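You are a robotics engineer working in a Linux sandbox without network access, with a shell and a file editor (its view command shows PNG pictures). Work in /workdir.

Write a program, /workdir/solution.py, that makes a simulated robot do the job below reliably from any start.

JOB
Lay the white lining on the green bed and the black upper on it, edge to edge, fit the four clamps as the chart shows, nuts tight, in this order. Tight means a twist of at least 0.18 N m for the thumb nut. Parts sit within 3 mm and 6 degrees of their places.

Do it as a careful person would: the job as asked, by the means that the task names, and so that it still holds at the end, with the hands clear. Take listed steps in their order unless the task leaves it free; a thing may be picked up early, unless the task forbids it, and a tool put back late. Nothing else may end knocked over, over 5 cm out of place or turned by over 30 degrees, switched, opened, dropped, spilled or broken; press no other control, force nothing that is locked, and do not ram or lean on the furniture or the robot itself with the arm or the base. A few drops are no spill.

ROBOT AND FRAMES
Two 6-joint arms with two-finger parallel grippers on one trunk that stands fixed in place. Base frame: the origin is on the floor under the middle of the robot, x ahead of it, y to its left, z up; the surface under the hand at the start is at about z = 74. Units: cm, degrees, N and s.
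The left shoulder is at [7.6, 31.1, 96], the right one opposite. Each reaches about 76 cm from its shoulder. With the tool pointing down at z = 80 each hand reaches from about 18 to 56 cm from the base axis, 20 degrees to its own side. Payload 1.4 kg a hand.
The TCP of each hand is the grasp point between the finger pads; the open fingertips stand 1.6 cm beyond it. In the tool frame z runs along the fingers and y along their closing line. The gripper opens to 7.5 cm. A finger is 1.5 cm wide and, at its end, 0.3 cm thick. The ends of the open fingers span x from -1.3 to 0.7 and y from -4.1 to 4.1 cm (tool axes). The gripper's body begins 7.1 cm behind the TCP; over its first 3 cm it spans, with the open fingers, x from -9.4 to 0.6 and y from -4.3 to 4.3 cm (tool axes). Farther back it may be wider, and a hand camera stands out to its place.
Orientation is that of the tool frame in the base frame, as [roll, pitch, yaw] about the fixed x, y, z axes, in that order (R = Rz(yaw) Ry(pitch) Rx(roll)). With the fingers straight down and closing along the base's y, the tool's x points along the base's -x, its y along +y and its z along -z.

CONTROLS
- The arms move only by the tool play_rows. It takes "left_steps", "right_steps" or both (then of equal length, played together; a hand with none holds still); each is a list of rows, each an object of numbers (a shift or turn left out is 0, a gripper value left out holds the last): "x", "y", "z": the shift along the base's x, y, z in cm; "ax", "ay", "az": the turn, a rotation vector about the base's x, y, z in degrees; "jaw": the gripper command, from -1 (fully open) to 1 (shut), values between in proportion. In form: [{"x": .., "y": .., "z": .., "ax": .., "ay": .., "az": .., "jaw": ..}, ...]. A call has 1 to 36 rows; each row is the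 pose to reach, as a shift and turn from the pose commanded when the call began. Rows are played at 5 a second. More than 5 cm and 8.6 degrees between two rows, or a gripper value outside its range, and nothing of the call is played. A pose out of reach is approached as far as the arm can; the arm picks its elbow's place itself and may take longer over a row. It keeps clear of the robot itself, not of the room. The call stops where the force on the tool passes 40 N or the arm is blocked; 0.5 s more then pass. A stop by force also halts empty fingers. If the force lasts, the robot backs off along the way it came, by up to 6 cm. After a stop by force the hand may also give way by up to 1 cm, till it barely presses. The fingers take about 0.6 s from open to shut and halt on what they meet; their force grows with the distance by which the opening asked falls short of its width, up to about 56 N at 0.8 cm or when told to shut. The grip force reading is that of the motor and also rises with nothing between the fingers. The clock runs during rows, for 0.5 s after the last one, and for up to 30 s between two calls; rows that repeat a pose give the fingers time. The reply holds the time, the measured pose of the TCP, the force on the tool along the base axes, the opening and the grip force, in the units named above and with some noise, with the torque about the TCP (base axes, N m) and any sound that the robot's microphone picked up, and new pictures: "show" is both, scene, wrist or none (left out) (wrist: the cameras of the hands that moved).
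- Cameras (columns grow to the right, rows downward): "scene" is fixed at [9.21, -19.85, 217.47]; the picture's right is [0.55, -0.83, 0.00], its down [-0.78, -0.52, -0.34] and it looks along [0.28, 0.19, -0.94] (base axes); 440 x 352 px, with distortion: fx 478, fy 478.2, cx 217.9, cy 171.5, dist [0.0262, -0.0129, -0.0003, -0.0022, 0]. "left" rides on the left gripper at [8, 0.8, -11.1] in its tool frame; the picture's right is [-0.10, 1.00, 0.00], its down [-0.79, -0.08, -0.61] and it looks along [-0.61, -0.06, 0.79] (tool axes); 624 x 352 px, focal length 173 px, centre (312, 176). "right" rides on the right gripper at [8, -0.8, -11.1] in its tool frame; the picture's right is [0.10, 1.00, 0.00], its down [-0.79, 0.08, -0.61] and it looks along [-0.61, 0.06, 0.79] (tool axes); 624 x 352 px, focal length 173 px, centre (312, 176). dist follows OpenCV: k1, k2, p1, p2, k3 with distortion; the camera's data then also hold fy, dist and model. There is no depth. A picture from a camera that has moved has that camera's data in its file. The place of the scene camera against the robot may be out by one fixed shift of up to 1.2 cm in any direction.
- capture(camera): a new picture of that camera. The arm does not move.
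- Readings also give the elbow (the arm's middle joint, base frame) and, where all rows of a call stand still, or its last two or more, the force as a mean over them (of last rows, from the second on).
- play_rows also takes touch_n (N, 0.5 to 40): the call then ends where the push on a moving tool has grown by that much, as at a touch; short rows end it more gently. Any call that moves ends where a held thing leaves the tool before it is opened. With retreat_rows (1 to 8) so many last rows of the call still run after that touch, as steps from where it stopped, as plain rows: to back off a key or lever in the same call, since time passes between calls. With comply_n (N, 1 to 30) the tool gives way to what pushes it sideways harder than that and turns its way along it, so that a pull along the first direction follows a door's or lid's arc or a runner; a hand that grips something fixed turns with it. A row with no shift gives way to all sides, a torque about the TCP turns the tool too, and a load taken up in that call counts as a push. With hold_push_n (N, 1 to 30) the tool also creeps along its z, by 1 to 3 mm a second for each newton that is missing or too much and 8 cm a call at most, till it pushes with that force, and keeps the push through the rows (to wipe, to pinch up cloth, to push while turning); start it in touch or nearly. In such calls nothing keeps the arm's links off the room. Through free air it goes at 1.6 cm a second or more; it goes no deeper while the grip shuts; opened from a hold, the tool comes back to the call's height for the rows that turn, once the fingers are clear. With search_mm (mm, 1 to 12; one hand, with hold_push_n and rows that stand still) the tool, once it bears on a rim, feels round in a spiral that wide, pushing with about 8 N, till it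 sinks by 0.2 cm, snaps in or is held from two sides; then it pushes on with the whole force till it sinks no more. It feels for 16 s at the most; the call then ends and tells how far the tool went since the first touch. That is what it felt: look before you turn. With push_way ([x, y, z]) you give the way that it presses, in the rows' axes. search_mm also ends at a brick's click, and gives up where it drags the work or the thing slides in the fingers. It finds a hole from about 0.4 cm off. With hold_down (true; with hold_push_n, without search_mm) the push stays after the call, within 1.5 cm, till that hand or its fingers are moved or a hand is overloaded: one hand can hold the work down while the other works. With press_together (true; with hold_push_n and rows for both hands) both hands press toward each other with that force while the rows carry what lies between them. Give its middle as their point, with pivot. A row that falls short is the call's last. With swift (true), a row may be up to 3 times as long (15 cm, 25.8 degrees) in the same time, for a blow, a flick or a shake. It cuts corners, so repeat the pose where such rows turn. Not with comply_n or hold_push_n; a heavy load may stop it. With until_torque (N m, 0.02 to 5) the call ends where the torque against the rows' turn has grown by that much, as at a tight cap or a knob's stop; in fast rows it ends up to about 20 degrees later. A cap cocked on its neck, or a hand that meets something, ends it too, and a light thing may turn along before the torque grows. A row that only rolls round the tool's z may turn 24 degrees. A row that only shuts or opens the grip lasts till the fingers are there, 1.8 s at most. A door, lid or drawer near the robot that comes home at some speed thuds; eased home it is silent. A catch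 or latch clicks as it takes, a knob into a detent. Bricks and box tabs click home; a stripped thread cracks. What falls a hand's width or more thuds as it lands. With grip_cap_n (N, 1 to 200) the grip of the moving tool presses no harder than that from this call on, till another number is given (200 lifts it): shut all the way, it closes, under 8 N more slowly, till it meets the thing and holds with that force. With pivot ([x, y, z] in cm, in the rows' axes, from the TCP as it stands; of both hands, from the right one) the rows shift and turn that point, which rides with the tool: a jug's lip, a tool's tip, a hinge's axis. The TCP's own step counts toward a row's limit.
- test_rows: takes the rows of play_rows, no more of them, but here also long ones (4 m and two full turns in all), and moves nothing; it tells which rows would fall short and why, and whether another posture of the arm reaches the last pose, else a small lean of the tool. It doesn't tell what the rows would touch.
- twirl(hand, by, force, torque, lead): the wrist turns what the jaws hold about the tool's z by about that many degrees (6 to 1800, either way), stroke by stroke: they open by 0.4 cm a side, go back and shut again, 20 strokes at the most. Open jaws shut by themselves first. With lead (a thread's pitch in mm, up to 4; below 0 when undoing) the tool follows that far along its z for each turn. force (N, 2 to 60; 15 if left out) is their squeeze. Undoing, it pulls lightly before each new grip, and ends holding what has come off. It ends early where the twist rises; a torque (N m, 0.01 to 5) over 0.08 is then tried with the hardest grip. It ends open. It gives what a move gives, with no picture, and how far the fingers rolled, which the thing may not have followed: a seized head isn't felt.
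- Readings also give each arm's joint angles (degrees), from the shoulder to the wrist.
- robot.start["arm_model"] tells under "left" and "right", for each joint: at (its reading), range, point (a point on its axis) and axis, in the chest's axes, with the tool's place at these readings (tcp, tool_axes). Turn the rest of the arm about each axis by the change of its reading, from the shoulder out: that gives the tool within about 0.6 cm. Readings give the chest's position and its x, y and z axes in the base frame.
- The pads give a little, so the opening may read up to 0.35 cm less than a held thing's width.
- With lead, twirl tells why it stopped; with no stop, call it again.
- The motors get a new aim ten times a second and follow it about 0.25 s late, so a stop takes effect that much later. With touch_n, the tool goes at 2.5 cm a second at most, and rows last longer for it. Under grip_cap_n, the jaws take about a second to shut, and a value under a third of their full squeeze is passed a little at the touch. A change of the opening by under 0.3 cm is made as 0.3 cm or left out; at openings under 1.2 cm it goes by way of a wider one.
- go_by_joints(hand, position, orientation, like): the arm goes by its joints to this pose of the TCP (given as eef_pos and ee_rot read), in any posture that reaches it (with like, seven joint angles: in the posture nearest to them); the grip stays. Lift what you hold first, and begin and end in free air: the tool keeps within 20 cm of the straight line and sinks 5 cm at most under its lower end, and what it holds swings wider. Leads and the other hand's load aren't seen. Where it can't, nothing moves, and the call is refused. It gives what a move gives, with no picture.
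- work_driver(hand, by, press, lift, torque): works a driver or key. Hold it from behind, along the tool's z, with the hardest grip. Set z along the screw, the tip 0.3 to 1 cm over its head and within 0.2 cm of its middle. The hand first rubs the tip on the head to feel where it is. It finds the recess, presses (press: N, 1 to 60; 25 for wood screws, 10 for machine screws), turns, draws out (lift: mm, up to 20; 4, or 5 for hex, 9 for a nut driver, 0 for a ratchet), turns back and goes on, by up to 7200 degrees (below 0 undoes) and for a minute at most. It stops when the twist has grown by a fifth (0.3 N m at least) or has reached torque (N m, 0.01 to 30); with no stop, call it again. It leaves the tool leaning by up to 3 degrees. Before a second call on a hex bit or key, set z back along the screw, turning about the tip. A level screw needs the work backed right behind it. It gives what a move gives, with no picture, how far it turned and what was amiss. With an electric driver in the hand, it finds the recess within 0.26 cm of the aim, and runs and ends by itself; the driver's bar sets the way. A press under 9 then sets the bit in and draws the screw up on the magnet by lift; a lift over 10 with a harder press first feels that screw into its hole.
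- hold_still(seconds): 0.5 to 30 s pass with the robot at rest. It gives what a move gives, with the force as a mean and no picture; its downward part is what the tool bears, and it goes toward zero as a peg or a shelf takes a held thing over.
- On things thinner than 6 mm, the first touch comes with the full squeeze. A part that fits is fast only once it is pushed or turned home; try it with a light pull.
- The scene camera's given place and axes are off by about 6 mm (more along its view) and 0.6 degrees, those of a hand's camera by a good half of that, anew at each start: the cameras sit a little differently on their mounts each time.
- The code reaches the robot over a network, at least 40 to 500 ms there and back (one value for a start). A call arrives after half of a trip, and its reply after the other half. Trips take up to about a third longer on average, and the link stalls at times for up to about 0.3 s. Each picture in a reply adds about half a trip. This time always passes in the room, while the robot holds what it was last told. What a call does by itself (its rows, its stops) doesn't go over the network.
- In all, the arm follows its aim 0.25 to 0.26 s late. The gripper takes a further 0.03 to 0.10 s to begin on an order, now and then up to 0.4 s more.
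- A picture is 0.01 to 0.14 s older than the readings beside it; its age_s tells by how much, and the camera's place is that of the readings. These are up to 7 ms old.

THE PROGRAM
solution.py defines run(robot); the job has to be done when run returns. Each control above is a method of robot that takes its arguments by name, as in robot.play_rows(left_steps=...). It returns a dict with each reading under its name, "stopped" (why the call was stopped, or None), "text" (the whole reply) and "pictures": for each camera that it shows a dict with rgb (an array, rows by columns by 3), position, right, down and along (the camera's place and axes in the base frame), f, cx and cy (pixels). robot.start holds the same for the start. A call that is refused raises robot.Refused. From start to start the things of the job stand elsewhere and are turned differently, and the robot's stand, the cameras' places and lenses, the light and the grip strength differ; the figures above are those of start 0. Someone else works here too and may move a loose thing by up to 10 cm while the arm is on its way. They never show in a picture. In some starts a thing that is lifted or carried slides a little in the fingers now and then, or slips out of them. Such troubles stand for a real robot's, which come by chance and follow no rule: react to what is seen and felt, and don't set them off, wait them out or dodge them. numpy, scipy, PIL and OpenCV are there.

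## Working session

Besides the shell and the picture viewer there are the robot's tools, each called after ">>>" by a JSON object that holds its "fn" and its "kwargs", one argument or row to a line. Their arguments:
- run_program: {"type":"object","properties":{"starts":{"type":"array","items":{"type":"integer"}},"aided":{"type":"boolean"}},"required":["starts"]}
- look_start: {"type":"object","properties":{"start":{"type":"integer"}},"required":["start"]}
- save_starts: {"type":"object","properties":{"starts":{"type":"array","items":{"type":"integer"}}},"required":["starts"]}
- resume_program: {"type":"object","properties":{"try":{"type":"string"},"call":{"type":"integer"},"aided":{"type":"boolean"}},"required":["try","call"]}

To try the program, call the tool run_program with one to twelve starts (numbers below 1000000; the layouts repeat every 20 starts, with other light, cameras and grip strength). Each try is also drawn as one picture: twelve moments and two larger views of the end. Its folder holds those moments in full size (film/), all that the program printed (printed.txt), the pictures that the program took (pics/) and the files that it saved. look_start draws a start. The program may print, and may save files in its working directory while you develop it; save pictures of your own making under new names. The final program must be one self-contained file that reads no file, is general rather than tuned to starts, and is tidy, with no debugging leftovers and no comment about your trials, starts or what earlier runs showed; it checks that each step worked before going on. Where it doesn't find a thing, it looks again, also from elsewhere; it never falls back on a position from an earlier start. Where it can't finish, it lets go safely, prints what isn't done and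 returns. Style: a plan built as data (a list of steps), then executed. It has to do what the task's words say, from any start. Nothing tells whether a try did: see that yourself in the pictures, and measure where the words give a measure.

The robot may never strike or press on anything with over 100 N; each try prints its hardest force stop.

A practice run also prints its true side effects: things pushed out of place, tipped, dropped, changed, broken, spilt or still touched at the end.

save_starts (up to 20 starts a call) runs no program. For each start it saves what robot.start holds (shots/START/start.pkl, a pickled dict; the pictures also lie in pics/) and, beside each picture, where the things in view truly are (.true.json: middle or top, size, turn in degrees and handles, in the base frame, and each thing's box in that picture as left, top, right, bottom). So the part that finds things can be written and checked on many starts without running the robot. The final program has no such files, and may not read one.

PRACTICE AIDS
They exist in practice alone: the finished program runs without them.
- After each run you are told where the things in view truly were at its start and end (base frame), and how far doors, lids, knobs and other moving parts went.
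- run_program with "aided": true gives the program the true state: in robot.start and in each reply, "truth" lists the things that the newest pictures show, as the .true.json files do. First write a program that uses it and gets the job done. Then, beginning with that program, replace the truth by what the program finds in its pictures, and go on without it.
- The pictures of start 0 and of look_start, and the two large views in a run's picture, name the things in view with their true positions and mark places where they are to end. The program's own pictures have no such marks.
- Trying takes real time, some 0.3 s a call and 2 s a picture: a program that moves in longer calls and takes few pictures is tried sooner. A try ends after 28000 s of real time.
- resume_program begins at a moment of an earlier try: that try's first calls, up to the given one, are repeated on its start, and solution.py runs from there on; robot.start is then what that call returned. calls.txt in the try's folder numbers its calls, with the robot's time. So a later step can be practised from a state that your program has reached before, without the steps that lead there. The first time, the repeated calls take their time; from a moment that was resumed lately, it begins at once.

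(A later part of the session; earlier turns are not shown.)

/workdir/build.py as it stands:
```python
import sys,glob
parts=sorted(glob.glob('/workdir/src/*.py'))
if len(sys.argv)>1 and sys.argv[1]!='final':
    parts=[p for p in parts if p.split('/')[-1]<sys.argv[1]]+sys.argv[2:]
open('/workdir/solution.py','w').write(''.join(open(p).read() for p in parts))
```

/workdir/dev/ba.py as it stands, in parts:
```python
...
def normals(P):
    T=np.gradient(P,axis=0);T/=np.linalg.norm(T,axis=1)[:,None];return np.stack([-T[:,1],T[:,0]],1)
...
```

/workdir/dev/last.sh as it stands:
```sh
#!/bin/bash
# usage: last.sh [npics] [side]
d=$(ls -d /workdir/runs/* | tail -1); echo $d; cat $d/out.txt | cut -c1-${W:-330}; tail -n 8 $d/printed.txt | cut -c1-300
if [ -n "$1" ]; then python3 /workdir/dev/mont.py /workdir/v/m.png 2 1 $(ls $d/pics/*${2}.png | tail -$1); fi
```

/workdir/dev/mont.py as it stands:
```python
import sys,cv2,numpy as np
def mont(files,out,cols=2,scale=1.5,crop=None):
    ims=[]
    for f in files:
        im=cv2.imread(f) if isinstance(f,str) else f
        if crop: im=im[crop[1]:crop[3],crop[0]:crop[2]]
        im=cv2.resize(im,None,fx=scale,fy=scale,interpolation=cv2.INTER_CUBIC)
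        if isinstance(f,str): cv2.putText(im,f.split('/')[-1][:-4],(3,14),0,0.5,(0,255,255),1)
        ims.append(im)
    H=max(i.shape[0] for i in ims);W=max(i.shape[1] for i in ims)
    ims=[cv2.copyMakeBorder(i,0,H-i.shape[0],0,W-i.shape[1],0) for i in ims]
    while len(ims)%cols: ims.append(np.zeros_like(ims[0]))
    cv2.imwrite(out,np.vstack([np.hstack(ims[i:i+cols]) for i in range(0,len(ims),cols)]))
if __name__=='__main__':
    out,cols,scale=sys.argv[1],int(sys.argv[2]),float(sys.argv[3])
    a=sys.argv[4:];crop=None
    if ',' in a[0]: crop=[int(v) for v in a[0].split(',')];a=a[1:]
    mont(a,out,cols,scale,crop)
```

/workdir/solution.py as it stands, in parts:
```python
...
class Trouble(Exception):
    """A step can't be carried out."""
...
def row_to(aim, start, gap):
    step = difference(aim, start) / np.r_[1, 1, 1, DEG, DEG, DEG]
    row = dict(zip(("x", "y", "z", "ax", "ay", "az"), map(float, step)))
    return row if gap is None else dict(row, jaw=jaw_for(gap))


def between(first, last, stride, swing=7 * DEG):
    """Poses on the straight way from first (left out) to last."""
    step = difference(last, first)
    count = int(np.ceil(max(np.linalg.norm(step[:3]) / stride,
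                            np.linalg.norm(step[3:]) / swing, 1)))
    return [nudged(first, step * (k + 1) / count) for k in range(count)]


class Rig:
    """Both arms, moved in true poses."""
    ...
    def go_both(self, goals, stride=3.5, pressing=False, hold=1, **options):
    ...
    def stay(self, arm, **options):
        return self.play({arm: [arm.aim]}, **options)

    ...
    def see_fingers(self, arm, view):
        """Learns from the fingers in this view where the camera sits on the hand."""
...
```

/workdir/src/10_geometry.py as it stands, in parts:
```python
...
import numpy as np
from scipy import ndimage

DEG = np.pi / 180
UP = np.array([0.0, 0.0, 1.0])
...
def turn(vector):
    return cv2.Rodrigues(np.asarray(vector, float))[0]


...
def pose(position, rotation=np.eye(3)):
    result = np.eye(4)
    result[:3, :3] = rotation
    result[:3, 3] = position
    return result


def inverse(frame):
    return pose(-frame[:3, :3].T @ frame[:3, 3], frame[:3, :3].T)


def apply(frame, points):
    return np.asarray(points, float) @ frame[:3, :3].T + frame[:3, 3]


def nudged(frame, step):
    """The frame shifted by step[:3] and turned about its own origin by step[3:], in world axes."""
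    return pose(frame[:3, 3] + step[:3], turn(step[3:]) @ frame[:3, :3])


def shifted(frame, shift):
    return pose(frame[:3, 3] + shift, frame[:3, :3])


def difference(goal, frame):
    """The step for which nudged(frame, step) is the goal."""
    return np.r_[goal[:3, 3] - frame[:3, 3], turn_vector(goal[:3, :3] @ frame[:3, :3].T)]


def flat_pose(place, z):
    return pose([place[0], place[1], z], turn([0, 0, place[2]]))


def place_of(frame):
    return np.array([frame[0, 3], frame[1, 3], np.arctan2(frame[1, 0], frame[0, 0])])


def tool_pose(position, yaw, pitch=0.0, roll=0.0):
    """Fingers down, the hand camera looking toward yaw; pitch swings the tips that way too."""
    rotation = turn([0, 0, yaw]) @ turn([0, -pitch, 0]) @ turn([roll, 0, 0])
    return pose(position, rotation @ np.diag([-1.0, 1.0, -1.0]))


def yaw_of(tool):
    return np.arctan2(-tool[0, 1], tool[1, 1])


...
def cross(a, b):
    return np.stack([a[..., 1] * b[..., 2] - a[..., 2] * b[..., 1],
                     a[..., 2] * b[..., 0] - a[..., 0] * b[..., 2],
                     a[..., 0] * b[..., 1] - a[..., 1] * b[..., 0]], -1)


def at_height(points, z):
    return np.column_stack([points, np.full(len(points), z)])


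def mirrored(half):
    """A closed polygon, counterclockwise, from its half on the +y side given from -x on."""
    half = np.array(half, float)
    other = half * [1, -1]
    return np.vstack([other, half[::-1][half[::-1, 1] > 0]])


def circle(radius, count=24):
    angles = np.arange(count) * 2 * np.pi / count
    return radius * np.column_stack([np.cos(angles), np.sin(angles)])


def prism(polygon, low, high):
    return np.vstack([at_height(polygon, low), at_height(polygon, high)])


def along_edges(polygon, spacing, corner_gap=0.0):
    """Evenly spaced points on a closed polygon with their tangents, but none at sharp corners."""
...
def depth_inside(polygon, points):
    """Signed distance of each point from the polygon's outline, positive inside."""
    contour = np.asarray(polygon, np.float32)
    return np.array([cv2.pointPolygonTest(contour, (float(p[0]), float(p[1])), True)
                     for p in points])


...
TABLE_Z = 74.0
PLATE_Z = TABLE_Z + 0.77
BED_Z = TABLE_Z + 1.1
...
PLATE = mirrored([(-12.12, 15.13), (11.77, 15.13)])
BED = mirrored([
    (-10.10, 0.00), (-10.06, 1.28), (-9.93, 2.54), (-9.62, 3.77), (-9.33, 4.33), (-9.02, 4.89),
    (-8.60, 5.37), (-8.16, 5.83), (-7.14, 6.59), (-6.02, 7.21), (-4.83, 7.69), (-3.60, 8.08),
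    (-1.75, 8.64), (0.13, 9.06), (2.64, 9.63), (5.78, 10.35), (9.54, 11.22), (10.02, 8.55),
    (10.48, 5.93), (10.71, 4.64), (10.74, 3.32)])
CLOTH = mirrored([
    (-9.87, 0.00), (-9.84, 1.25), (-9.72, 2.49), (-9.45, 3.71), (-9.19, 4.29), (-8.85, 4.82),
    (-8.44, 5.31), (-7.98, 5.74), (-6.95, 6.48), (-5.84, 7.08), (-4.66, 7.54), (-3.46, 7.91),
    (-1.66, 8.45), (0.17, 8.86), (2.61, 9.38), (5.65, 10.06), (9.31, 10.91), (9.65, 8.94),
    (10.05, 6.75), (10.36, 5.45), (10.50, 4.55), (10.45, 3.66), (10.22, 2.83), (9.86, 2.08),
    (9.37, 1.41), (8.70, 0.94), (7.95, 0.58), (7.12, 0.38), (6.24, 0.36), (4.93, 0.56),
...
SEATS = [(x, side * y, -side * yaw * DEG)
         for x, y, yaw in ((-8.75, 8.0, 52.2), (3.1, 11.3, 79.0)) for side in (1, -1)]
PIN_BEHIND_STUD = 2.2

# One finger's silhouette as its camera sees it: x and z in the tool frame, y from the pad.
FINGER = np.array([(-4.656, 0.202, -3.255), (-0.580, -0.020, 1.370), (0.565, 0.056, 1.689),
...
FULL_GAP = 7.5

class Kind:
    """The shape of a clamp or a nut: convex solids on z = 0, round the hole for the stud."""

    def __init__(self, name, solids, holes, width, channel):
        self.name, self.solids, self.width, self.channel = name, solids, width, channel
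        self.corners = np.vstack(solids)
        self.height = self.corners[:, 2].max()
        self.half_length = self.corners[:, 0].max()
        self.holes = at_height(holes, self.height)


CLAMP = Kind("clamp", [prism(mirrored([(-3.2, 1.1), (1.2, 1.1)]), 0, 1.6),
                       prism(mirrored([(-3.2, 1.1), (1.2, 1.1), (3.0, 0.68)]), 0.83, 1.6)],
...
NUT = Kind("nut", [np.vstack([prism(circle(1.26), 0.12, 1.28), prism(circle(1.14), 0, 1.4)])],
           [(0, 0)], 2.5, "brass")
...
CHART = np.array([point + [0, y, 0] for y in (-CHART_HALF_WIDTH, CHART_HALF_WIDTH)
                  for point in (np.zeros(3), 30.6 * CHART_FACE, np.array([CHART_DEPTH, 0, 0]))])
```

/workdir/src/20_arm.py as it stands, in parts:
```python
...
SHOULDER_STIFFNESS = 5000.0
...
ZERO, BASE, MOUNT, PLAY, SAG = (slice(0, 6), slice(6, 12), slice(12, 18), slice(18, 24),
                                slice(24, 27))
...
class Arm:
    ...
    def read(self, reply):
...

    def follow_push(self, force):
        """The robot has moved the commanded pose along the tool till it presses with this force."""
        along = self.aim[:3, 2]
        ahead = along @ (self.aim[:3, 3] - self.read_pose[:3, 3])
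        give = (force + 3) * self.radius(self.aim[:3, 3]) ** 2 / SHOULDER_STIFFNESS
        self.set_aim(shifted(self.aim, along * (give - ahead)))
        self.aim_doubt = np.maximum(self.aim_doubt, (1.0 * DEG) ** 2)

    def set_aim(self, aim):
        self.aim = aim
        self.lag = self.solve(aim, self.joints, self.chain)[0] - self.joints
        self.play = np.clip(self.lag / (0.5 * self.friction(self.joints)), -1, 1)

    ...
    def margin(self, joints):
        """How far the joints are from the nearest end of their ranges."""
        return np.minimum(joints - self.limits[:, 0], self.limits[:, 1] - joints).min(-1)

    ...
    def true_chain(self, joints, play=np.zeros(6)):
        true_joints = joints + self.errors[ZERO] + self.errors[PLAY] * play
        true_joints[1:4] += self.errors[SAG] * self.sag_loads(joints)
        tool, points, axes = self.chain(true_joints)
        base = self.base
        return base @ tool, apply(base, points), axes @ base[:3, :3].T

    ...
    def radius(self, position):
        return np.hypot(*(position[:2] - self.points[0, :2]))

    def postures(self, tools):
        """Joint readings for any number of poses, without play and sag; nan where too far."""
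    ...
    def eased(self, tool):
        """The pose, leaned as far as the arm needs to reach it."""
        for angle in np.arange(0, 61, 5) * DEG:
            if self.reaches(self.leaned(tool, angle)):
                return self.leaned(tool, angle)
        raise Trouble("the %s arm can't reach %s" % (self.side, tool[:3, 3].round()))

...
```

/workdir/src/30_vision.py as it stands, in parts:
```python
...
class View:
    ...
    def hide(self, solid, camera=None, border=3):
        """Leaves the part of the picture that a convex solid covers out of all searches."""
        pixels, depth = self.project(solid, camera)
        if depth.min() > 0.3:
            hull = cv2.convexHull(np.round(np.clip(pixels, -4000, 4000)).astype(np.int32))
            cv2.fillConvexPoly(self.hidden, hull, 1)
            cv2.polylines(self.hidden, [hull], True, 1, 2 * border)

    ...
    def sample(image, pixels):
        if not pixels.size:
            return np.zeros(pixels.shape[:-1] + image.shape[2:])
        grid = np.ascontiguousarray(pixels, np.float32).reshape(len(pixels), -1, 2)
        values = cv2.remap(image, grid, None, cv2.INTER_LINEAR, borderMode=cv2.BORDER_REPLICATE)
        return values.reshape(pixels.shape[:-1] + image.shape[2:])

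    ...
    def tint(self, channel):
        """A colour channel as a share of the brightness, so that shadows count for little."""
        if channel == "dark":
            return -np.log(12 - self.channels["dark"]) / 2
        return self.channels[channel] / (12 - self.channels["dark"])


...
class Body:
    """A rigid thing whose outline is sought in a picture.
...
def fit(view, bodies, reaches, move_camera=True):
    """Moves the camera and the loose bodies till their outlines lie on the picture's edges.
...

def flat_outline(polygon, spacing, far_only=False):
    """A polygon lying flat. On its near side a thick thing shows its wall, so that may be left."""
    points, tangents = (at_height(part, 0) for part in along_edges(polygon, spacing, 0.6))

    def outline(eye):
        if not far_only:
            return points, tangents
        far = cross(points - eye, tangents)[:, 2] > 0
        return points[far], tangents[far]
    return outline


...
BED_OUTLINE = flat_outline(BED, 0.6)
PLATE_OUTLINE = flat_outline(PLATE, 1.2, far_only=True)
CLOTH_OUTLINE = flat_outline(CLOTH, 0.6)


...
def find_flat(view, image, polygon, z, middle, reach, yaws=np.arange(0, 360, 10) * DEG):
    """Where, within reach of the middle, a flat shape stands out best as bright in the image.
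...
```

View /workdir/v/m.png

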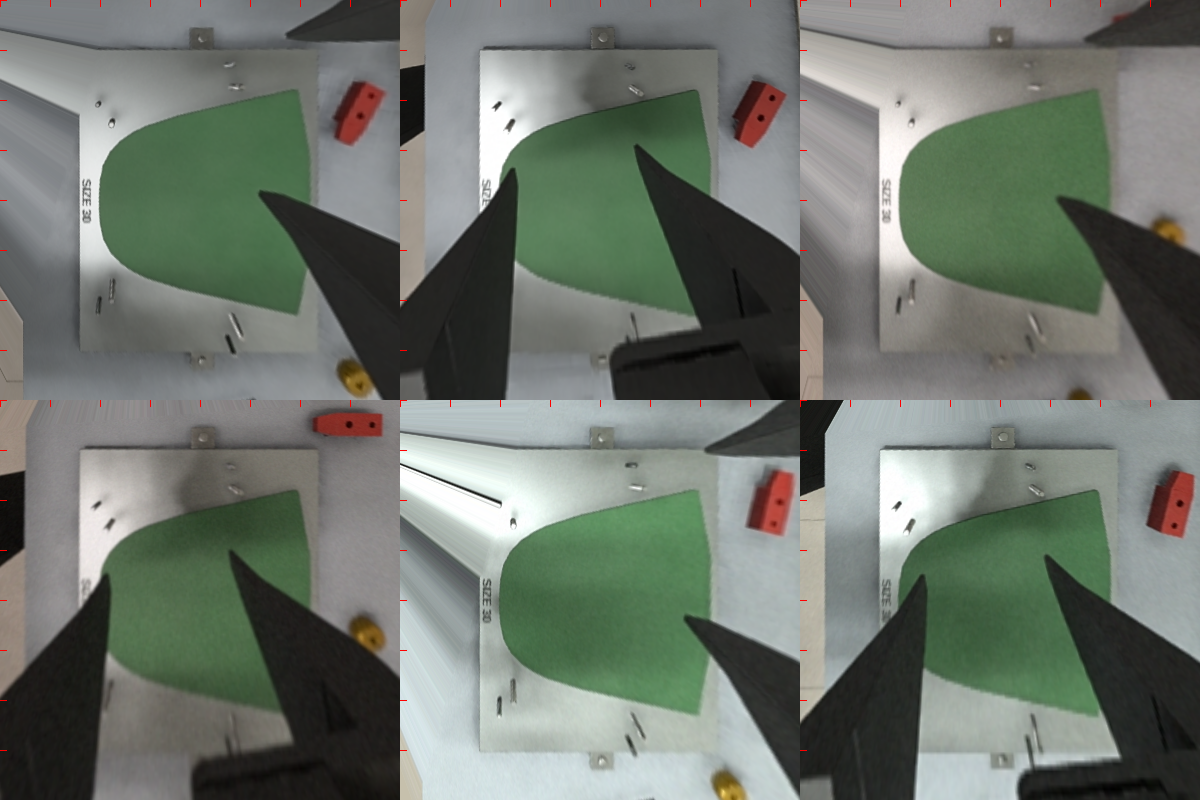

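```bash
cd /workdir && python3 - <<'EOF'
s=open('src/10_geometry.py').read()
s=s.replace("from scipy import ndimage\n","from scipy import ndimage, spatial\n")
s=s.replace('''PIN_BEHIND_STUD = 2.2
''','''PIN_BEHIND_STUD = 2.2
BRACKETS = mirrored([(-1.2, 17.5), (1.6, 17.5)])
''')
s=s.replace('''CLAMP = Kind(''','''class Cloth:
    """A layer of the shoe, with the channels that show it on the table and on the bed."""

    def __init__(self, name, thickness, on_table, on_bed):
        self.name, self.thickness, self.on_table, self.on_bed = name, thickness, on_table, on_bed


LINING = Cloth("lining", 0.2, "warm", "pale")
UPPER = Cloth("upper", 0.3, "dark", "dark")
CLAMP = Kind(''')
s=s.replace('''class Kind:
''','''def hand_points(gap):
    """Points all over the hand's outside, in the tool frame, closer together at the fingers."""
    finger = np.array([(0.7, 2.4, -5.4), (0.7, 0.75, -1.2), (0.7, 0.3, 1.65), (-0.6, 0.3, 1.5),
                       (-4.7, 1.3, -3.3), (-9.6, 2.4, -5.4)]) + [0, gap / 2, 0]
    edges = [np.linspace(*finger[k:k + 2], count) for k, count in enumerate((2, 4, 3, 7, 3))]
    body = [(-9.4, 4.6, -7), (0.6, 4.6, -7), (-9, 4.6, -12), (-12.5, 4, -15.5), (-12.5, 4, -22),
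            (10.3, 1.8, -12.3), (8.8, 1.8, -10.8), (9.6, 0, -11.5), (5, 2, -9)]
    half = np.vstack(edges + [body])
    return np.vstack([half, half * [1, -1, 1]])


class Kind:
''')
open('src/10_geometry.py','w').write(s)

s=open('src/30_vision.py').read()
s=s.replace('''def flat_outline(polygon, spacing, far_only=False):
    """A polygon lying flat. On its near side a thick thing shows its wall, so that may be left."""
    points, tangents = (at_height(part, 0) for part in along_edges(polygon, spacing, 0.6))

    def outline(eye):
        if not far_only:
            return points, tangents
        far = cross(points - eye, tangents)[:, 2] > 0
        return points[far], tangents[far]
    return outline
''','''def flat_outline(polygon, spacing, wall=0.0, where=None):
    """The top of a flat thing, or the part of it where a test holds.

    On its near side it shows its wall, which is that high; with None that side is left out.
    """
    points, tangents = (at_height(part, 0) for part in along_edges(polygon, spacing, 0.6))
    if where:
        points, tangents = points[where(points)], tangents[where(points)]

    def outline(eye):
        far = cross(points - eye, tangents)[:, 2] > 0
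        if wall is None:
            return points[far], tangents[far]
        return points - np.outer(~far, wall * UP), tangents
    return outline
''')
s=s.replace('''PLATE_OUTLINE = flat_outline(PLATE, 1.2, far_only=True)
CLOTH_OUTLINE = flat_outline(CLOTH, 0.6)
''','''PLATE_OUTLINE = flat_outline(PLATE, 1.2, wall=None)


def green_beside(way):
    """A test that keeps the edges with a broad green inside (way -1) or outside (way 1)."""
    def check(view, pixels, normals):
        beside = pixels[:, None] + way * np.array([[1.5], [3.0]]) * normals[:, None]
        return (view.sample(view.tint("green"), beside) > 0.17).all(1)
    return check
''')
open('src/30_vision.py','w').write(s)

s=open('src/20_arm.py').read()
s=s.replace('''    def follow_push(self, force):
        """The robot has moved the commanded pose along the tool till it presses with this force."""
        along = self.aim[:3, 2]
        ahead = along @ (self.aim[:3, 3] - self.read_pose[:3, 3])
        give = (force + 3) * self.radius(self.aim[:3, 3]) ** 2 / SHOULDER_STIFFNESS
        self.set_aim(shifted(self.aim, along * (give - ahead)))
''','''    def follow_push(self, force):
        """The robot has lowered the commanded pose till the tool presses with this force."""
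        below = self.read_pose[2, 3] - self.aim[2, 3]
        give = (force + 3) * self.radius(self.aim[:3, 3]) ** 2 / SHOULDER_STIFFNESS
        self.set_aim(shifted(self.aim, UP * (below - give)))
''')
open('src/20_arm.py','w').write(s)
EOF
cat > src/50_bench.py <<'EOF'


# ---------------------------------------------------------------- the bench

# Places of the hand from the middle of its own shoulder line: x, y outward, z, yaw outward, pitch.
LOOKOUTS = [(30, 19, 96, 0, 0), (36, 19, 100, -30, 10), (28, 24, 100, -50, 15),
            (38, 30, 100, 30, 15)]
PARK = (27, 45, 96, 0, 0)
# The same in the pallet's frame.
PALLET_VIEWS = [(0, 10, 90, -10, 0), (-3, 8, 84, -80, 0), (3, 11, 82, -110, 0),
                (-4, -4, 84, -120, 15), (-9, 7, 82, -40, 0), (-6, -3, 83, 45, 15)]


def stance(arm, x, y, z, yaw, pitch):
    return tool_pose([x, arm.sign * y, z], arm.sign * yaw * DEG, pitch * DEG)


class Bench:
    """What is known of the things on the table, and the looks and ways that rest on it."""

    def __init__(self, rig):
        self.rig = rig
        self.arms = list(rig.arms.values())
        self.pallet = self.chart = None
        self.bare_spots = []
        self.laid = []
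        self.loose = []
        self.fitted = []
        self.held = {}

    def seat(self, index, z):
        return self.pallet @ flat_pose(SEATS[index], z)

    def floor(self, point):
        """The height of what a part stands on at this place."""
        local = apply(inverse(self.pallet), point)
        return PLATE_Z if depth_inside(PLATE, [local])[0] > 0 else TABLE_Z

    def obstacles(self, apart_from=None):
        """The convex things on the table, each as its corners."""
        solids = [apply(part.frame, part.kind.corners) for part in self.loose
                  if part is not apart_from]
        solids += [apply(self.seat(index, PLATE_Z), CLAMP.corners)
                   for kind, index in self.fitted if kind is CLAMP]
        if self.chart is not None:
            solids.append(apply(self.chart, CHART))
        if self.pallet is not None:
            solids += [apply(self.pallet, prism(polygon, TABLE_Z - 1, top)) for polygon, top in
                       ((PLATE, PLATE_Z), (BRACKETS, PLATE_Z), (BED, BED_Z + 0.9))]
            for index in range(len(SEATS)):
                nut = (NUT, index) in self.fitted
                solids += [apply(self.seat(index, PLATE_Z), prism(polygon, 0, top))
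                           for polygon, top in ((circle(1.3 if nut else 0.3, 8), 3.0 if nut else 2.3),
                                                (circle(0.3, 8) - [PIN_BEHIND_STUD, 0], 1.7))]
        return solids

    def clearance(self, frames, points, apart_from=None):
        """For each frame, how near these points of it come to anything; 3 or more counts as 3."""
        world = points @ frames[:, :3, :3].transpose(0, 2, 1) + frames[:, None, :3, 3]
        gaps = np.minimum(world[..., 2] - TABLE_Z, 3.0)
        for solid in self.obstacles(apart_from):
            near = ((world > solid.min(0) - 3) & (world < solid.max(0) + 3)).all(-1)
            if near.any():
                faces = spatial.ConvexHull(solid).equations
                outside = (world[near] @ faces[:, :3].T + faces[:, 3]).max(1)
                gaps[near] = np.minimum(gaps[near], outside)
        return gaps.min(1)

    def way(self, arm, goal):
        """Poses that lead to the goal through free air, by joints, drawn back where needed."""
        def drawn_back(tool):
            shoulder = arm.points[0] * [1, 1, 0]
            outward = (tool[:3, 3] - shoulder) * [1, 1, 0]
            position = shoulder + outward * np.clip(arm.radius(tool[:3, 3]), 26, 38) / arm.radius(
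                tool[:3, 3]) + UP * max(tool[2, 3], 84)
            return arm.eased(tool_pose(position, yaw_of(tool)))

        start, points = arm.tool, hand_points(arm.gap)
        if arm in self.held:
            kind, held = self.held[arm]
            points = np.vstack([points, apply(held, kind.corners)])
        needed = min(1.5, self.clearance(np.array([start, goal]), points).min() - 0.3)
        for stops in ([], [shifted(start, 2 * UP), shifted(goal, 2 * UP)], [drawn_back(goal)],
                      [drawn_back(start)], [drawn_back(start), drawn_back(goal)]):
            joints = np.vstack([arm.joints, arm.postures(np.array(stops + [goal]))])
            if not (arm.margin(joints[1:]) > DEG).all():
                continue
            poses = [arm.true_chain(between_joints)[0] for first, last in zip(joints, joints[1:])
                     for between_joints in np.linspace(
                         first, last, 2 + int(np.abs(last - first).max() / (7 * DEG)))[1:]]
            poses[-1] = goal
            close_set = [tool for first, last in zip([start] + poses, poses)
                         for tool in between(first, last, 1.0)]
            if self.clearance(np.array(close_set), points).min() > needed:
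                return poses
        raise Trouble("the %s arm finds no free way to %s" % (arm.side, goal[:3, 3].round()))

    def travel(self, arm, goal, **options):
        """Takes one hand to a goal, with the other out of its way."""
        goals = {arm: goal}
        for other in self.arms:
            park = stance(other, *PARK)
            if other is not arm and np.linalg.norm(difference(park, other.tool)[:3]) > 8:
                self.travel_both({other: park})
        self.travel_both(goals, **options)

    def travel_both(self, goals, **options):
        for _ in range(3):
            if self.rig.go_both({arm: self.way(arm, goal) for arm, goal in goals.items()},
                                stride=4.5, **options):
                return
        raise Trouble("a hand is stopped on its way: %s" % self.rig.reply["stopped"])

    def landmarks(self, covered):
        return [Body(self.pallet @ pose(BED_Z * UP), BED_OUTLINE, "green",
                     check=green_beside(-1) if covered else None),
                Body(self.pallet @ pose(PLATE_Z * UP), PLATE_OUTLINE, "steel")]

    def look(self, arm, view=None, covered=False):
        """A view from where the hand is. What it shows of the pallet calibrates the arm."""
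        view = view or self.rig.view(arm)
        if self.chart is not None:
            view.hide(apply(self.chart, CHART))
        marks = self.landmarks(covered or bool(self.laid))
        expected = view.camera, view.covariance
        if len(arm.sightings) < 3:
            fit(view, marks[:1], (10, 6, 4))
            view.covariance = expected[1]
        seen, information = fit(view, marks, (4, 3, 2.5))
        matched = sum(mark.matched for mark in marks)
        if matched > max(15, 0.6 * sum(mark.good.sum() for mark in marks)):
            arm.sightings.append((arm.joints, arm.play, seen, information))
            arm.calibrate()
        else:
            view.camera, view.covariance = expected
        return view

    def sight_bed(self, arm):
        """The view from here and the bed's pose in it, by the arm's own readings; or None."""
        self.rig.see_fingers(arm, self.rig.view(arm))
        view = self.rig.view(arm)
        place = find_flat(view, view.tint("green"), BED, BED_Z, view.tool[:2, 3], 40)
        if place is not None:
            bed = Body(flat_pose(place, BED_Z), BED_OUTLINE, "green",
                       np.r_[3, 3, 2, 5 * DEG, 5 * DEG, 10 * DEG])
            fit(view, [bed], (12, 8, 5, 3), move_camera=False)
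            if bed.match > 0.7 and bed.matched > 50:
                return view, bed.frame

    def find_pallet(self):
        """Finds the pallet with both hands. From then on all poses are as the pallet has them."""
        for lookout in LOOKOUTS:
            self.travel_both({arm: stance(arm, *lookout) for arm in self.arms},
                             gap=FULL_GAP, show="wrist")
            sights = {arm: self.sight_bed(arm) for arm in self.arms}
            if all(sights.values()):
                break
        else:
            raise Trouble("the pallet isn't in sight")
        first, second = (bed for _, bed in sights.values())
        self.pallet = flat_pose(place_of(nudged(first, difference(second, first) / 2)), 0)
        for arm, (view, bed) in sights.items():
            view.camera = self.pallet @ pose(BED_Z * UP) @ inverse(bed) @ view.camera
            self.look(arm, view)

    def calibrate(self, arm):
        """Looks at the bare pallet from postures like those of the work to come."""
        for view in PALLET_VIEWS:
            goal = arm.eased(self.pallet @ stance(arm, *view))
            self.travel(arm, goal, gap=FULL_GAP, show="wrist")
            if len(arm.finger_sightings) < 4:
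                self.rig.see_fingers(arm, self.rig.view(arm))
            self.look(arm)
        if len(arm.sightings) < 4:
            raise Trouble("the %s hand doesn't see the pallet clearly" % arm.side)

    def overlook(self, attempt=0):
        """A view of the far half of the table from each hand; other attempts look from elsewhere."""
        aside, yaw = [(25, 0), (32, 15), (18, -15)][attempt % 3]
        self.travel_both({arm: arm.eased(shifted(stance(arm, 42, aside, 97, yaw, 25),
                                                 [0, self.pallet[1, 3], 0]))
                          for arm in self.arms}, gap=FULL_GAP, show="wrist")
        return [self.look(arm) for arm in self.arms]

    def find_chart(self):
        for attempt in range(3):
            self.chart = find_chart(self.overlook(attempt), self.pallet)
            if self.chart is not None:
                return
        raise Trouble("the chart isn't in sight")
EOF
cat > dev/harness.py <<'EOF'


# ================================================================ development harness
import pickle, time, traceback, io
np.set_printoptions(precision=2,suppress=True,linewidth=220)
def out(*a):
    with open('out.txt','a') as f: print(*a,file=f)
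class Logged:
    def __init__(s,robot,base=0):
        s._r=robot;s.n=base;s.start=robot.start;s.Refused=robot.Refused;s.t0=time.time();s.last=robot.start;s.truth=robot.start.get('truth',[]);s.calls=[]
    def __getattr__(s,name):
        f=getattr(s._r,name)
        def g(**kw):
            r=f(**kw);s.n+=1
            if 'time_s' in r: s.last=r
            if r.get('truth') and r.get('pictures'): s.truth=r['truth']
            extra=[l[:260] for l in r['text'].split('\n') if l and not l.startswith(('left_','right_','time_s','chest','left joints','right joints','pictures','left picture','right picture'))]
            if extra or r.get('stopped'): out('   !',s.n,name,r.get('stopped'),extra)
            return r
        return g
class Pk(pickle.Pickler):
    def persistent_id(s,o):
        if isinstance(o,Logged): return 'ROBOT'
        if isinstance(o,(type,Kind,Cloth)) or callable(o):
            for k,v in globals().items():
                if v is o: return k
class Upk(pickle.Unpickler):
    def persistent_load(s,k): return G['robot'] if k=='ROBOT' else globals()[k]
G={'views':[]}
def stamp(): r=G['robot'];return '%d t%.0f w%.0f'%(r.n,r.last['time_s'],time.time()-r.t0)
def snap(**kw):
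    b=G['bench'];reply=b.rig.reply;b.rig.reply=None
    with open('snap%d.pkl'%G['robot'].n,'wb') as f: Pk(f).dump(dict(bench=b,P=G['P'],**kw))
    b.rig.reply=reply;out('SNAP',stamp(),{k:v for k,v in kw.items() if k=='step'})
def say(arm,tag='',*more):
    T=arm.tool;Q=inverse(G['bench'].pallet)@T if G['bench'].pallet is not None else T
    out(stamp(),tag,arm.side[0],Q[:3,3],'yaw %.1f tilt'%(yaw_of(Q)/DEG),Q[:2,2]/DEG,'F',arm.force,'M',arm.moment,'gap',arm.gap,arm.grip,*more)
def truths(name): return [t for t in G['robot'].truth if name in t['name']]
def to_world(frame): return G['bench'].pallet@inverse(flat_pose(G['P'],0))@frame
def true_frame(t): return to_world(flat_pose([*t['centre'][:2],t['yaw']*DEG+np.pi],t['centre'][2]-t['size'][2]/2)@pose([0.1*('clamp' in t['name']),0,0]))
def true_part(kind,near):
    ts=truths('finger clamp' if kind is CLAMP else 'thumb nut')
    if ts: return min(ts,key=lambda t:np.linalg.norm(true_frame(t)[:3,3]-near))
OWN=np.array([(9.3,-10.9),(9.3,10.9),(-8.8,4.8),(-8.8,-4.8)])
def cloth_truth():
    for t in truths('junior'):
        c=np.array(t['own_corners'])
        if abs(t['centre'][1]-G['P'][1])<15: out('      TRUE',t['name'][7:],(c[:,:2]-G['P'][:2]-OWN).round(1).tolist(),c[:,2],'top',t['top_z'],'open',t['lies_open'],'c',(np.array(t['centre'][:2])-G['P'][:2]-[1,0]).round(1))
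def true_place(name):
    c=np.array(truths(name)[0]['own_corners'])[:,:2];m=OWN.mean(0);s=(OWN-m).T@(c-c.mean(0))
    yaw=np.arctan2(s[0,1]-s[1,0],s[0,0]+s[1,1]);return to_world(flat_pose(np.r_[c.mean(0)-turn([0,0,yaw])[:2,:2]@m,yaw],0))
def brief(step): return '%s %s'%(step[:3].round(2),(step[3:]/DEG).round(1))
_look=Bench.look
def look(self,arm,view=None,*a,**kw):
    view=view or self.rig.view(arm);C0=view.camera;cov=view.covariance;n=len(arm.sightings)
    v=_look(self,arm,view,*a,**kw)
    say(arm,'look','| cam moved',brief(difference(v.camera,C0)),'used' if len(arm.sightings)>n else 'UNUSED')
    G['views'].append(dict(n=G['robot'].n,side=arm.side,pic=dict(rgb=v.rgb.astype(np.uint8),f=v.focal,cx=v.centre[0],cy=v.centre[1]),prior=C0,cov=cov,cam=v.camera,mount=v.mount,gap=arm.gap,truth=G['robot'].truth,P=G['P'],pallet=self.pallet,joints=arm.joints,play=arm.play,errors=arm.errors))
    return v
Bench.look=look
def setup(robot):
    if robot.start['time_s']>1:
        tr_,call=open('/workdir/dev/resume.txt').read().split()[:2]
        G['robot']=Logged(robot,int(call))
        st=Upk(open('/workdir/runs/%s/snap%s.pkl'%(tr_,call),'rb')).load()
        G['bench'],G['P']=st['bench'],st['P'];G['bench'].rig.reply=robot.start
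        return st
    G['robot']=Logged(robot);G['bench']=Bench(Rig(G['robot']));G['P']=np.zeros(3)
    for t in robot.start.get('truth',[]):
        if 'lining' in t['name']: G['P']=np.array([t['centre'][0]+2.5,t['centre'][1]-31.48,0])
        if 'upper' in t['name']: G['P']=np.array([t['centre'][0]+2.5,t['centre'][1]+31.52,0])
    return {}
def run(robot):
    st=setup(robot)
    try: experiment(G['bench'],st)
    except Exception: out(traceback.format_exc()[-1500:])
    out('END',stamp())
    pickle.dump(G['views'],open('views.pkl','wb'))
EOF
cat > dev/x1.py <<'EOF'
def experiment(b,st):
    b.find_pallet();out('P',place_of(b.pallet)-G['P'],place_of(b.pallet)[2]/DEG)
    b.find_chart()
    for a in b.arms: b.calibrate(a);out(a.errors[ZERO]/DEG,a.errors[BASE][:3],a.errors[BASE][3:]/DEG,a.errors[MOUNT][:3])
    snap()
    for a in b.arms:
        b.travel(a,tool_pose([30,a.sign*30,86],-a.sign*90*DEG))
        for yaw in (-90,90):
          for y in (21,26,31,36,41):
            res=[]
            for x in (24,22,20,18):
                g=tool_pose([x,a.sign*y,75.6],a.sign*yaw*DEG)
                r=G['robot']._r.test_rows(**{a.side+'_steps':[row_to(t,a.aim,None) for t in [tool_pose([30,a.sign*30,86],0),tool_pose([30,a.sign*30,86],a.sign*yaw*DEG),g]]})
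                res.append(r['text'][:150] if x in(22,) else r['text'][:25]);G['robot'].n+=1
            out(a.side,yaw,y,res)
EOF
python3 build.py 60 dev/harness.py dev/x1.py; python3 -c "exec(open('/workdir/solution.py').read())"
```

```text
(no output)
```

>>> {"fn": "run_program", "kwargs": {
  "starts": [1],
  "aided": true
}}

```text
start 1: the program ran to its end; ended at 95 s after 100 calls; force stops 0; side effects: none; picture: runs/030_start1/film.png
truly, at the start (base frame, cm): junior lining middle [30.2, 31.0, 74.1], its own corners [[38.5, 20.1, 74.1], [38.5, 41.9, 74.1], [20.4, 35.8, 74.1], [20.4, 26.2, 74.1]], 100% lying open; junior upper middle [30.2, -32.0, 74.2], its own corners [[38.5, -42.9, 74.2], [38.5, -21.1, 74.2], [20.4, -27.2, 74.2], [20.4, -36.8, 74.2]], 100% lying open; finger clamp middle [63.4, 26.4, 74.8], turned -21.0 degrees; finger clamp middle [52.5, 20.3, 74.8], turned 63.0 degrees; finger clamp middle [51.6, 8.0, 74.8], turned -14.0 degrees; finger clamp middle [45.0, 29.9, 74.8], turned -57.0 degrees; thumb nut middle [41.8, -21.5, 74.7], turned 72.0 degrees; thumb nut middle [51.4, -5.9, 74.7], turned -49.0 degrees; thumb nut middle [43.7, -37.9, 74.7], turned 90.0 degrees; thumb nut middle [54.7, -39.3, 74.7], turned -81.0 degrees; left insole middle [29.3, -53.7, 75.2], turned -90.0 degrees; left midsole middle [29.3, -63.5, 74.7], turned -90.0 degrees; side pad middle [44.5, -53.5, 74.4], turned -90.0 degrees; ball pad middle [44.5, -59.0, 74.4], turned -90.0 degrees; heel cushion middle [44.5, -65.0, 74.4], turned -90.0 degrees; shank middle [50.7, -59.0, 75.2], turned 0.0 degrees
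truly, at the end (base frame, cm): junior lining middle [30.2, 31.0, 74.1], its own corners [[38.5, 20.1, 74.1], [38.5, 41.9, 74.1], [20.4, 35.8, 74.1], [20.4, 26.2, 74.1]], 100% lying open; junior upper middle [30.2, -32.0, 74.2], its own corners [[38.5, -42.9, 74.2], [38.5, -21.1, 74.2], [20.4, -27.2, 74.2], [20.4, -36.8, 74.2]], 100% lying open; finger clamp middle [63.4, 26.4, 74.8], turned -21.0 degrees; finger clamp middle [52.5, 20.3, 74.8], turned 63.0 degrees; finger clamp middle [51.6, 8.0, 74.8], turned -14.0 degrees; finger clamp middle [45.0, 29.9, 74.8], turned -57.0 degrees; thumb nut middle [41.8, -21.5, 74.7], turned 72.0 degrees; thumb nut middle [51.4, -5.9, 74.7], turned -49.0 degrees; thumb nut middle [43.7, -37.9, 74.7], turned 90.0 degrees; thumb nut middle [54.7, -39.3, 74.7], turned -81.0 degrees; left insole middle [29.3, -53.7, 75.2], turned -90.0 degrees; side pad middle [44.5, -53.5, 74.4], turned -90.0 degrees; ball pad middle [44.5, -59.0, 74.4], turned -90.0 degrees; left midsole middle [29.3, -63.5, 74.7], turned -90.0 degrees; shank middle [50.7, -59.0, 75.2], turned 0.0 degrees; shank rest middle [50.7, -59.0, 74.5], turned -90.0 degrees
```

```bash
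cd /workdir && dev/last.sh
```

```text
/workdir/runs/030_start1
1 t3 w6 look l [-2.49 20.52 96.3 ] yaw -4.0 tilt [-0.85  4.55] F [ 4.2 -1.2  2. ] M [0.06 0.06 0.06] gap 7.5 0.2 | cam moved [-0.03 -0.15  0.07] [ 0.2 -0.  -0. ] used
1 t3 w6 look r [ -2.67 -18.85  96.03] yaw 1.5 tilt [-2.35  1.73] F [-2.9 -1.8  0.2] M [0.07 0.08 0.05] gap 7.5 0.0 | cam moved [-0.07 -0.05  0.02] [ 0.1 -0.  -0.1] used
P [ 1.41 -1.44  0.02] 1.1953629639608856
2 t6 w10 look l [ 8.1  24.88 96.87] yaw -1.3 tilt [23.72  0.26] F [ 4.7 -0.8  2.1] M [-0.05  0.06  0.  ] gap 7.5 0.1 | cam moved [-0.24  0.21 -0.09] [0.6 0.3 0. ] used
2 t6 w10 look r [  7.11 -24.94  96.66] yaw -0.7 tilt [23.72 -0.53] F [4.2 1.9 1.8] M [ 0.02  0.07 -0.03] gap 7.5 0.1 | cam moved [-0.14 -0.05 -0.12] [-0.1  0.3  0.2] used
4 t12 w19 look l [ 0.34 10.12 89.74] yaw -9.4 tilt [0.07 0.4 ] F [-4.4  2.9 -1. ] M [-0.03 -0.07 -0.05] gap 7.5 0.0 | cam moved [ 0.21 -0.   -0.17] [ 0.2 -0.3  0.3] used
5 t17 w25 look l [-2.92  8.03 83.83] yaw -79.9 tilt [-0.66  0.08] F [-0.3  0.5  1.5] M [0.08 0.05 0.06] gap 7.5 0.0 | cam moved [ 0.08 -0.08 -0.01] [ 0.2 -0.  -0.1] used
6 t19 w29 look l [ 2.73 10.93 81.92] yaw -110.3 tilt [-0.32  0.02] F [-1.2  0.7  2.1] M [0.01 0.05 0.05] gap 7.5 0.0 | cam moved [-0.05 -0.04 -0.08] [-0.1  0.2 -0.1] used
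7 t21 w34 look l [-3.66 -4.02 83.99] yaw -119.9 tilt [ -7.5  -12.56] F [-1.8  3.9  0.4] M [-0.08 -0.09 -0.03] gap 7.5 0.0 | cam moved [-0.04  0.02 -0.06] [ 0.2  0.1 -0. ] used
8 t27 w42 look l [-8.99  7.15 81.97] yaw -40.3 tilt [-0.18  0.13] F [ 1.3 -2.4 -0.9] M [ 0.04  0.03 -0.02] gap 7.5 0.1 | cam moved [ 0.09  0.03 -0.04] [ 0.1  0.  -0.1] used
9 t31 w48 look l [-5.79 -2.75 82.99] yaw 44.9 tilt [10.31 10.84] F [-1.2  5.4 -1.3] M [-0.1   0.02 -0.07] gap 7.5 0.1 | cam moved [ 0.2   0.14 -0.03] [0.2 0.1 0.1] used
[-0.02  0.33 -0.4   3.99  3.05 -2.79] [ 2.32 -2.25 -0.77] [ 0.08 -1.24  0.09] [-0.21  0.3   0.24]
11 t39 w59 look r [ 0.09 -9.8  90.03] yaw 9.9 tilt [-0.37 -0.41] F [-3.7 -3.9 -1.7] M [0.   0.08 0.04] gap 7.5 0.0 | cam moved [ 0.23 -0.21  0.03] [-0.2  0.2 -0.3] used
12 t44 w65 look r [-3.28 -7.95 83.82] yaw 79.6 tilt [-0.6  -0.07] F [1.1 0.4 1.7] M [-0.08  0.02 -0.03] gap 7.5 0.0 | cam moved [-0.05  0.24 -0.01] [0.3 0.2 0.1] used
13 t46 w70 look r [  2.96 -11.18  81.92] yaw 110.1 tilt [-0.43 -0.06] F [-1.8 -1.3  1.6] M [-0.02  0.06 -0.04] gap 7.5 0.1 | cam moved [-0.19  0.18 -0.09] [0.2 0.2 0.3] used
14 t48 w73 look r [-3.96  3.79 83.98] yaw 119.9 tilt [-7.55 12.67] F [-4.1 -5.1 -0.8] M [-0.03 -0.05  0.05] gap 7.5 0.1 | cam moved [ 0.06 -0.12 -0.  ] [-0.  -0.1 -0.1] used
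15 t54 w81 look r [-9.08 -6.81 82.03] yaw 40.2 tilt [0.04 0.19] F [ 2.8  5.4 -0.6] M [-0.05  0.08  0.05] gap 7.5 0.0 | cam moved [0.02 0.04 0.05] [0.1 0.  0.2] used
16 t58 w87 look r [-5.88  2.82 82.9 ] yaw -45.3 tilt [ 10.22 -10.53] F [-2.3 -5.2 -0.4] M [0.1  0.01 0.06] gap 7.5 0.0 | cam moved [ 0.19 -0.12  0.05] [ 0.2  0.3 -0.1] used
[ 0.12 -0.46  0.3   2.15 -2.6  -2.47] [ 3.12 -1.99 -0.47] [ 0.03 -0.1   0.49] [-0.19  0.28  0.03]
SNAP 16 t58 w87 {}
left -90 21 ['every row is in reach', "left hand would fall short: row 3 (row 3: the arm would meet the robot's body; short by 1.5 cm and 0.0 degrees; no clear posture reaches the last pose", 'left hand would fall shor', 'left hand would fall shor']
left -90 26 ['every row is in reach', "left hand would fall short: row 3 (row 3: the arm would meet the robot's body; short by 1.4 cm and 0.0 degrees; no clear posture reaches the last pose", 'left hand would fall shor', 'left hand would fall shor']
left -90 31 ['every row is in reach', "left hand would fall short: row 3 (row 3: the arm would meet the robot's body; short by 1.3 cm and 0.0 degrees; no clear posture reaches the last pose", 'left hand would fall shor', 'left hand would fall shor']
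left -90 36 ['every row is in reach', "left hand would fall short: row 3 (row 3: the arm would meet the robot's body; short by 1.5 cm and 0.0 degrees; no clear posture reaches the last pose", 'left hand would fall shor', 'left hand would fall shor']
left -90 41 ['every row is in reach', "left hand would fall short: row 3 (row 3: the arm would meet the robot's body; short by 1.5 cm and 0.0 degrees; no clear posture reaches the last pose", 'left hand would fall shor', 'left hand would fall shor']
left 90 21 ['every row is in reach', "left hand would fall short: row 3 (row 3: the arm would meet the robot's body; short by 1.5 cm and 0.0 degrees; no clear posture reaches the last pose", 'left hand would fall shor', 'left hand would fall shor']
left 90 26 ['every row is in reach', "left hand would fall short: row 3 (row 3: the arm would meet the robot's body; short by 1.4 cm and 0.0 degrees; no clear posture reaches the last pose", 'left hand would fall shor', 'left hand would fall shor']
left 90 31 ['every row is in reach', "left hand would fall short: row 3 (row 3: the arm would meet the robot's body; short by 1.3 cm and 0.0 degrees; no clear posture reaches the last pose", 'left hand would fall shor', 'left hand would fall shor']
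left 90 36 ['every row is in reach', "left hand would fall short: row 3 (row 3: the arm would meet the robot's body; short by 1.5 cm and 0.0 degrees; no clear posture reaches the last pose", 'left hand would fall shor', 'left hand would fall shor']
left 90 41 ['every row is in reach', "left hand would fall short: row 3 (row 3: the arm would meet the robot's body; short by 1.4 cm and 0.0 degrees; no clear posture reaches the last pose", 'left hand would fall shor', 'left hand would fall shor']
right -90 21 ['every row is in reach', "right hand would fall short: row 3 (row 3: the arm would meet the robot's body; short by 1.3 cm and 0.0 degrees; no clear posture reaches the last pos", 'right hand would fall sho', 'right hand would fall sho']
right -90 26 ['every row is in reach', "right hand would fall short: row 3 (row 3: the arm would meet the robot's body; short by 1.4 cm and 0.0 degrees; no clear posture reaches the last pos", 'right hand would fall sho', 'right hand would fall sho']
right -90 31 ['every row is in reach', "right hand would fall short: row 3 (row 3: the arm would meet the robot's body; short by 1.3 cm and 0.0 degrees; no clear posture reaches the last pos", 'right hand would fall sho', 'right hand would fall sho']
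right -90 36 ['every row is in reach', "right hand would fall short: row 3 (row 3: the arm would meet the robot's body; short by 1.4 cm and 0.0 degrees; no clear posture reaches the last pos", 'right hand would fall sho', 'right hand would fall sho']
right -90 41 ['every row is in reach', "right hand would fall short: row 3 (row 3: the arm would meet the robot's body; short by 1.5 cm and 0.0 degrees; no clear posture reaches the last pos", 'right hand would fall sho', 'right hand would fall sho']
right 90 21 ['every row is in reach', "right hand would fall short: row 3 (row 3: the arm would meet the robot's body; short by 1.3 cm and 0.0 degrees; no clear posture reaches the last pos", 'right hand would fall sho', 'right hand would fall sho']
right 90 26 ['every row is in reach', "right hand would fall short: row 3 (row 3: the arm would meet the robot's body; short by 1.3 cm and 0.0 degrees; no clear posture reaches the last pos", 'right hand would fall sho', 'right hand would fall sho']
right 90 31 ['every row is in reach', "right hand would fall short: row 3 (row 3: the arm would meet the robot's body; short by 1.2 cm and 0.0 degrees; no clear posture reaches the last pos", 'right hand would fall sho', 'right hand would fall sho']
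right 90 36 ['every row is in reach', "right hand would fall short: row 3 (row 3: the arm would meet the robot's body; short by 1.3 cm and 0.0 degrees; no clear posture reaches the last pos", 'right hand would fall sho', 'right hand would fall sho']
right 90 41 ['every row is in reach', "right hand would fall short: row 3 (row 3: the arm would meet the robot's body; short by 1.5 cm and 0.0 degrees; no clear posture reaches the last pos", 'right hand would fall sho', 'right hand would fall sho']
END 100 t84 w149
```

```bash
cd /workdir && echo "030_start1 16" > dev/resume.txt && cat > dev/x2.py <<'EOF'
import re
def experiment(b,st):
    a=b.arms[0]
    def probe(g,via):
        r=G['robot']._r.test_rows(**{a.side+'_steps':[row_to(t,a.aim,None) for t in [via,shifted(g,[14,0,0]),g]]});G['robot'].n+=1
        m=re.search(r'row (\d): ([^;]*); short by ([\d.]+) cm and ([\d.]+)',r['text'])
        return '%s %.1f/%s%s'%(m[1],g[0,3]+float(m[3]),m[4],'' if 'body' in m[2] else m[2][-22:]) if m else r['text'][:30]
    for gap in (4,0.3):
        b.travel(a,tool_pose([32,25,86],-90*DEG),gap=gap);b.rig.stay(a,hold=2)
        for tilt in ((-10,0,15,30) if gap>1 else (0,15)):
            out('gap',gap,'tilt',tilt,[probe(nudged(tool_pose([16,25,z],-90*DEG),[0,0,0,0,-tilt*DEG,0]),tool_pose([32,25,86],-90*DEG)) for z in (75.6,79,83,88,94)])
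    b.travel(a,tool_pose([32,25,86],0),gap=4.5)
    for yaw,pitch in ((0,0),(0,-25),(0,25),(-45,0),(-70,0),(-110,0)):
        out('yaw',yaw,'pitch',pitch,[probe(tool_pose([16,25,z],yaw*DEG,pitch*DEG),tool_pose([32,25,86],yaw*DEG)) for z in (75.6,79,83,88,94)])
    for y in (10,0,45,55):
        out('y',y,[probe(tool_pose([16,y,z],-90*DEG*(y<40)),tool_pose([32,25,86],-45*DEG)) for z in (75.6,83)])
    out(b.rig.robot.capture(camera='scene')['text'])
EOF
python3 build.py 60 dev/harness.py dev/x2.py; python3 -c "exec(open('/workdir/solution.py').read())"
```

```text
(no output)
```

>>> {"fn": "resume_program", "kwargs": {
  "try": "030_start1",
  "call": 16,
  "aided": true
}}

```text
start 1: the program ran to its end; ended at 95 s after 75 calls; force stops 0; side effects: none; picture: runs/031_start1/film.png
truly, at the start (base frame, cm): junior lining middle [30.2, 31.0, 74.1], its own corners [[38.5, 20.1, 74.1], [38.5, 41.9, 74.1], [20.4, 35.8, 74.1], [20.4, 26.2, 74.1]], 100% lying open; junior upper middle [30.2, -32.0, 74.2], its own corners [[38.5, -42.9, 74.2], [38.5, -21.1, 74.2], [20.4, -27.2, 74.2], [20.4, -36.8, 74.2]], 100% lying open; finger clamp middle [63.4, 26.4, 74.8], turned -21.0 degrees; finger clamp middle [52.5, 20.3, 74.8], turned 63.0 degrees; finger clamp middle [51.6, 8.0, 74.8], turned -14.0 degrees; finger clamp middle [45.0, 29.9, 74.8], turned -57.0 degrees; thumb nut middle [41.8, -21.5, 74.7], turned 72.0 degrees; thumb nut middle [51.4, -5.9, 74.7], turned -49.0 degrees; thumb nut middle [43.7, -37.9, 74.7], turned 90.0 degrees; thumb nut middle [54.7, -39.3, 74.7], turned -81.0 degrees; left insole middle [29.3, -53.7, 75.2], turned -90.0 degrees; left midsole middle [29.3, -63.5, 74.7], turned -90.0 degrees; side pad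 middle [44.5, -53.5, 74.4], turned -90.0 degrees; ball pad middle [44.5, -59.0, 74.4], turned -90.0 degrees; heel cushion middle [44.5, -65.0, 74.4], turned -90.0 degrees; shank middle [50.7, -59.0, 75.2], turned 0.0 degrees
truly, at the end (base frame, cm): junior lining middle [30.2, 31.0, 74.1], its own corners [[38.5, 20.1, 74.1], [38.5, 41.9, 74.1], [20.4, 35.8, 74.1], [20.4, 26.2, 74.1]], 100% lying open; junior upper middle [30.2, -32.0, 74.2], its own corners [[38.5, -42.9, 74.2], [38.5, -21.1, 74.2], [20.4, -27.2, 74.2], [20.4, -36.8, 74.2]], 100% lying open; finger clamp middle [63.4, 26.4, 74.8], turned -21.0 degrees; finger clamp middle [52.5, 20.3, 74.8], turned 63.0 degrees; finger clamp middle [51.6, 8.0, 74.8], turned -14.0 degrees; finger clamp middle [45.0, 29.9, 74.8], turned -57.0 degrees; thumb nut middle [41.8, -21.5, 74.7], turned 72.0 degrees; thumb nut middle [51.4, -5.9, 74.7], turned -49.0 degrees; thumb nut middle [43.7, -37.9, 74.7], turned 90.0 degrees; thumb nut middle [54.7, -39.3, 74.7], turned -81.0 degrees; left insole middle [29.3, -53.7, 75.2], turned -90.0 degrees; left midsole middle [29.3, -63.5, 74.7], turned -90.0 degrees; side pad middle [44.5, -53.5, 74.4], turned -90.0 degrees; ball pad middle [44.5, -59.0, 74.4], turned -90.0 degrees; heel cushion middle [44.5, -65.0, 74.4], turned -90.0 degrees; shank middle [50.7, -59.0, 75.2], turned 0.0 degrees
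```

```bash
cd /workdir && dev/last.sh
```

```text
/workdir/runs/031_start1
gap 4 tilt -10 ['3 20.1/0.0', '3 19.9/0.0', '3 19.2/0.0', 'every row is in reach', 'every row is in reach']
gap 4 tilt 0 ['3 21.1/0.0', '3 20.9/0.0', '3 19.9/0.0', 'every row is in reach', 'every row is in reach']
gap 4 tilt 15 ['3 22.7/0.0', '3 22.7/0.0', '3 21.3/0.0', '3 18.2/0.0', 'every row is in reach']
gap 4 tilt 30 ['3 25.7/0.0', '3 24.6/0.0', '3 23.4/0.0', '3 17.9/0.0', '3 17.6/0.0']
gap 0.3 tilt 0 ['3 20.8/0.0', '3 20.5/0.0', '3 18.0/0.0', 'every row is in reach', 'every row is in reach']
gap 0.3 tilt 15 ['3 22.7/0.0', '3 22.7/0.0', '3 19.2/0.0', 'every row is in reach', 'every row is in reach']
yaw 0 pitch 0 ['3 20.5/0.0', '3 18.5/0.0', '3 22.0/0.0', '3 20.7/0.0', 'every row is in reach']
yaw 0 pitch -25 ['every row is in reach', '3 16.9/0.0', '3 17.8/0.0', 'every row is in reach', 'every row is in reach']
yaw 0 pitch 25 ['2 17.8/4.0', '2 16.3/1.0', '3 23.7/0.0', '3 26.2/0.0', '3 22.3/0.0']
yaw -45 pitch 0 ['3 20.3/0.0', '3 20.2/0.0', '3 19.5/0.0', '3 18.0/0.0', 'every row is in reach']
yaw -70 pitch 0 ['3 21.1/0.0', '3 21.1/0.0', '3 20.1/0.0', 'every row is in reach', 'every row is in reach']
yaw -110 pitch 0 ['3 24.3/0.0', '3 24.2/0.0', '3 21.6/0.0', '3 16.6/0.0', 'every row is in reach']
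y 10 ['3 21.1/0.0', '3 19.9/0.0']
y 0 ['3 21.1/0.0', '3 19.9/0.0']
y 45 ['3 17.1/0.0', '3 17.1/0.0']
y 55 ['every row is in reach', 'every row is in reach']
   ! 91 capture None ['taken']
taken
END 91 t84 w54
```

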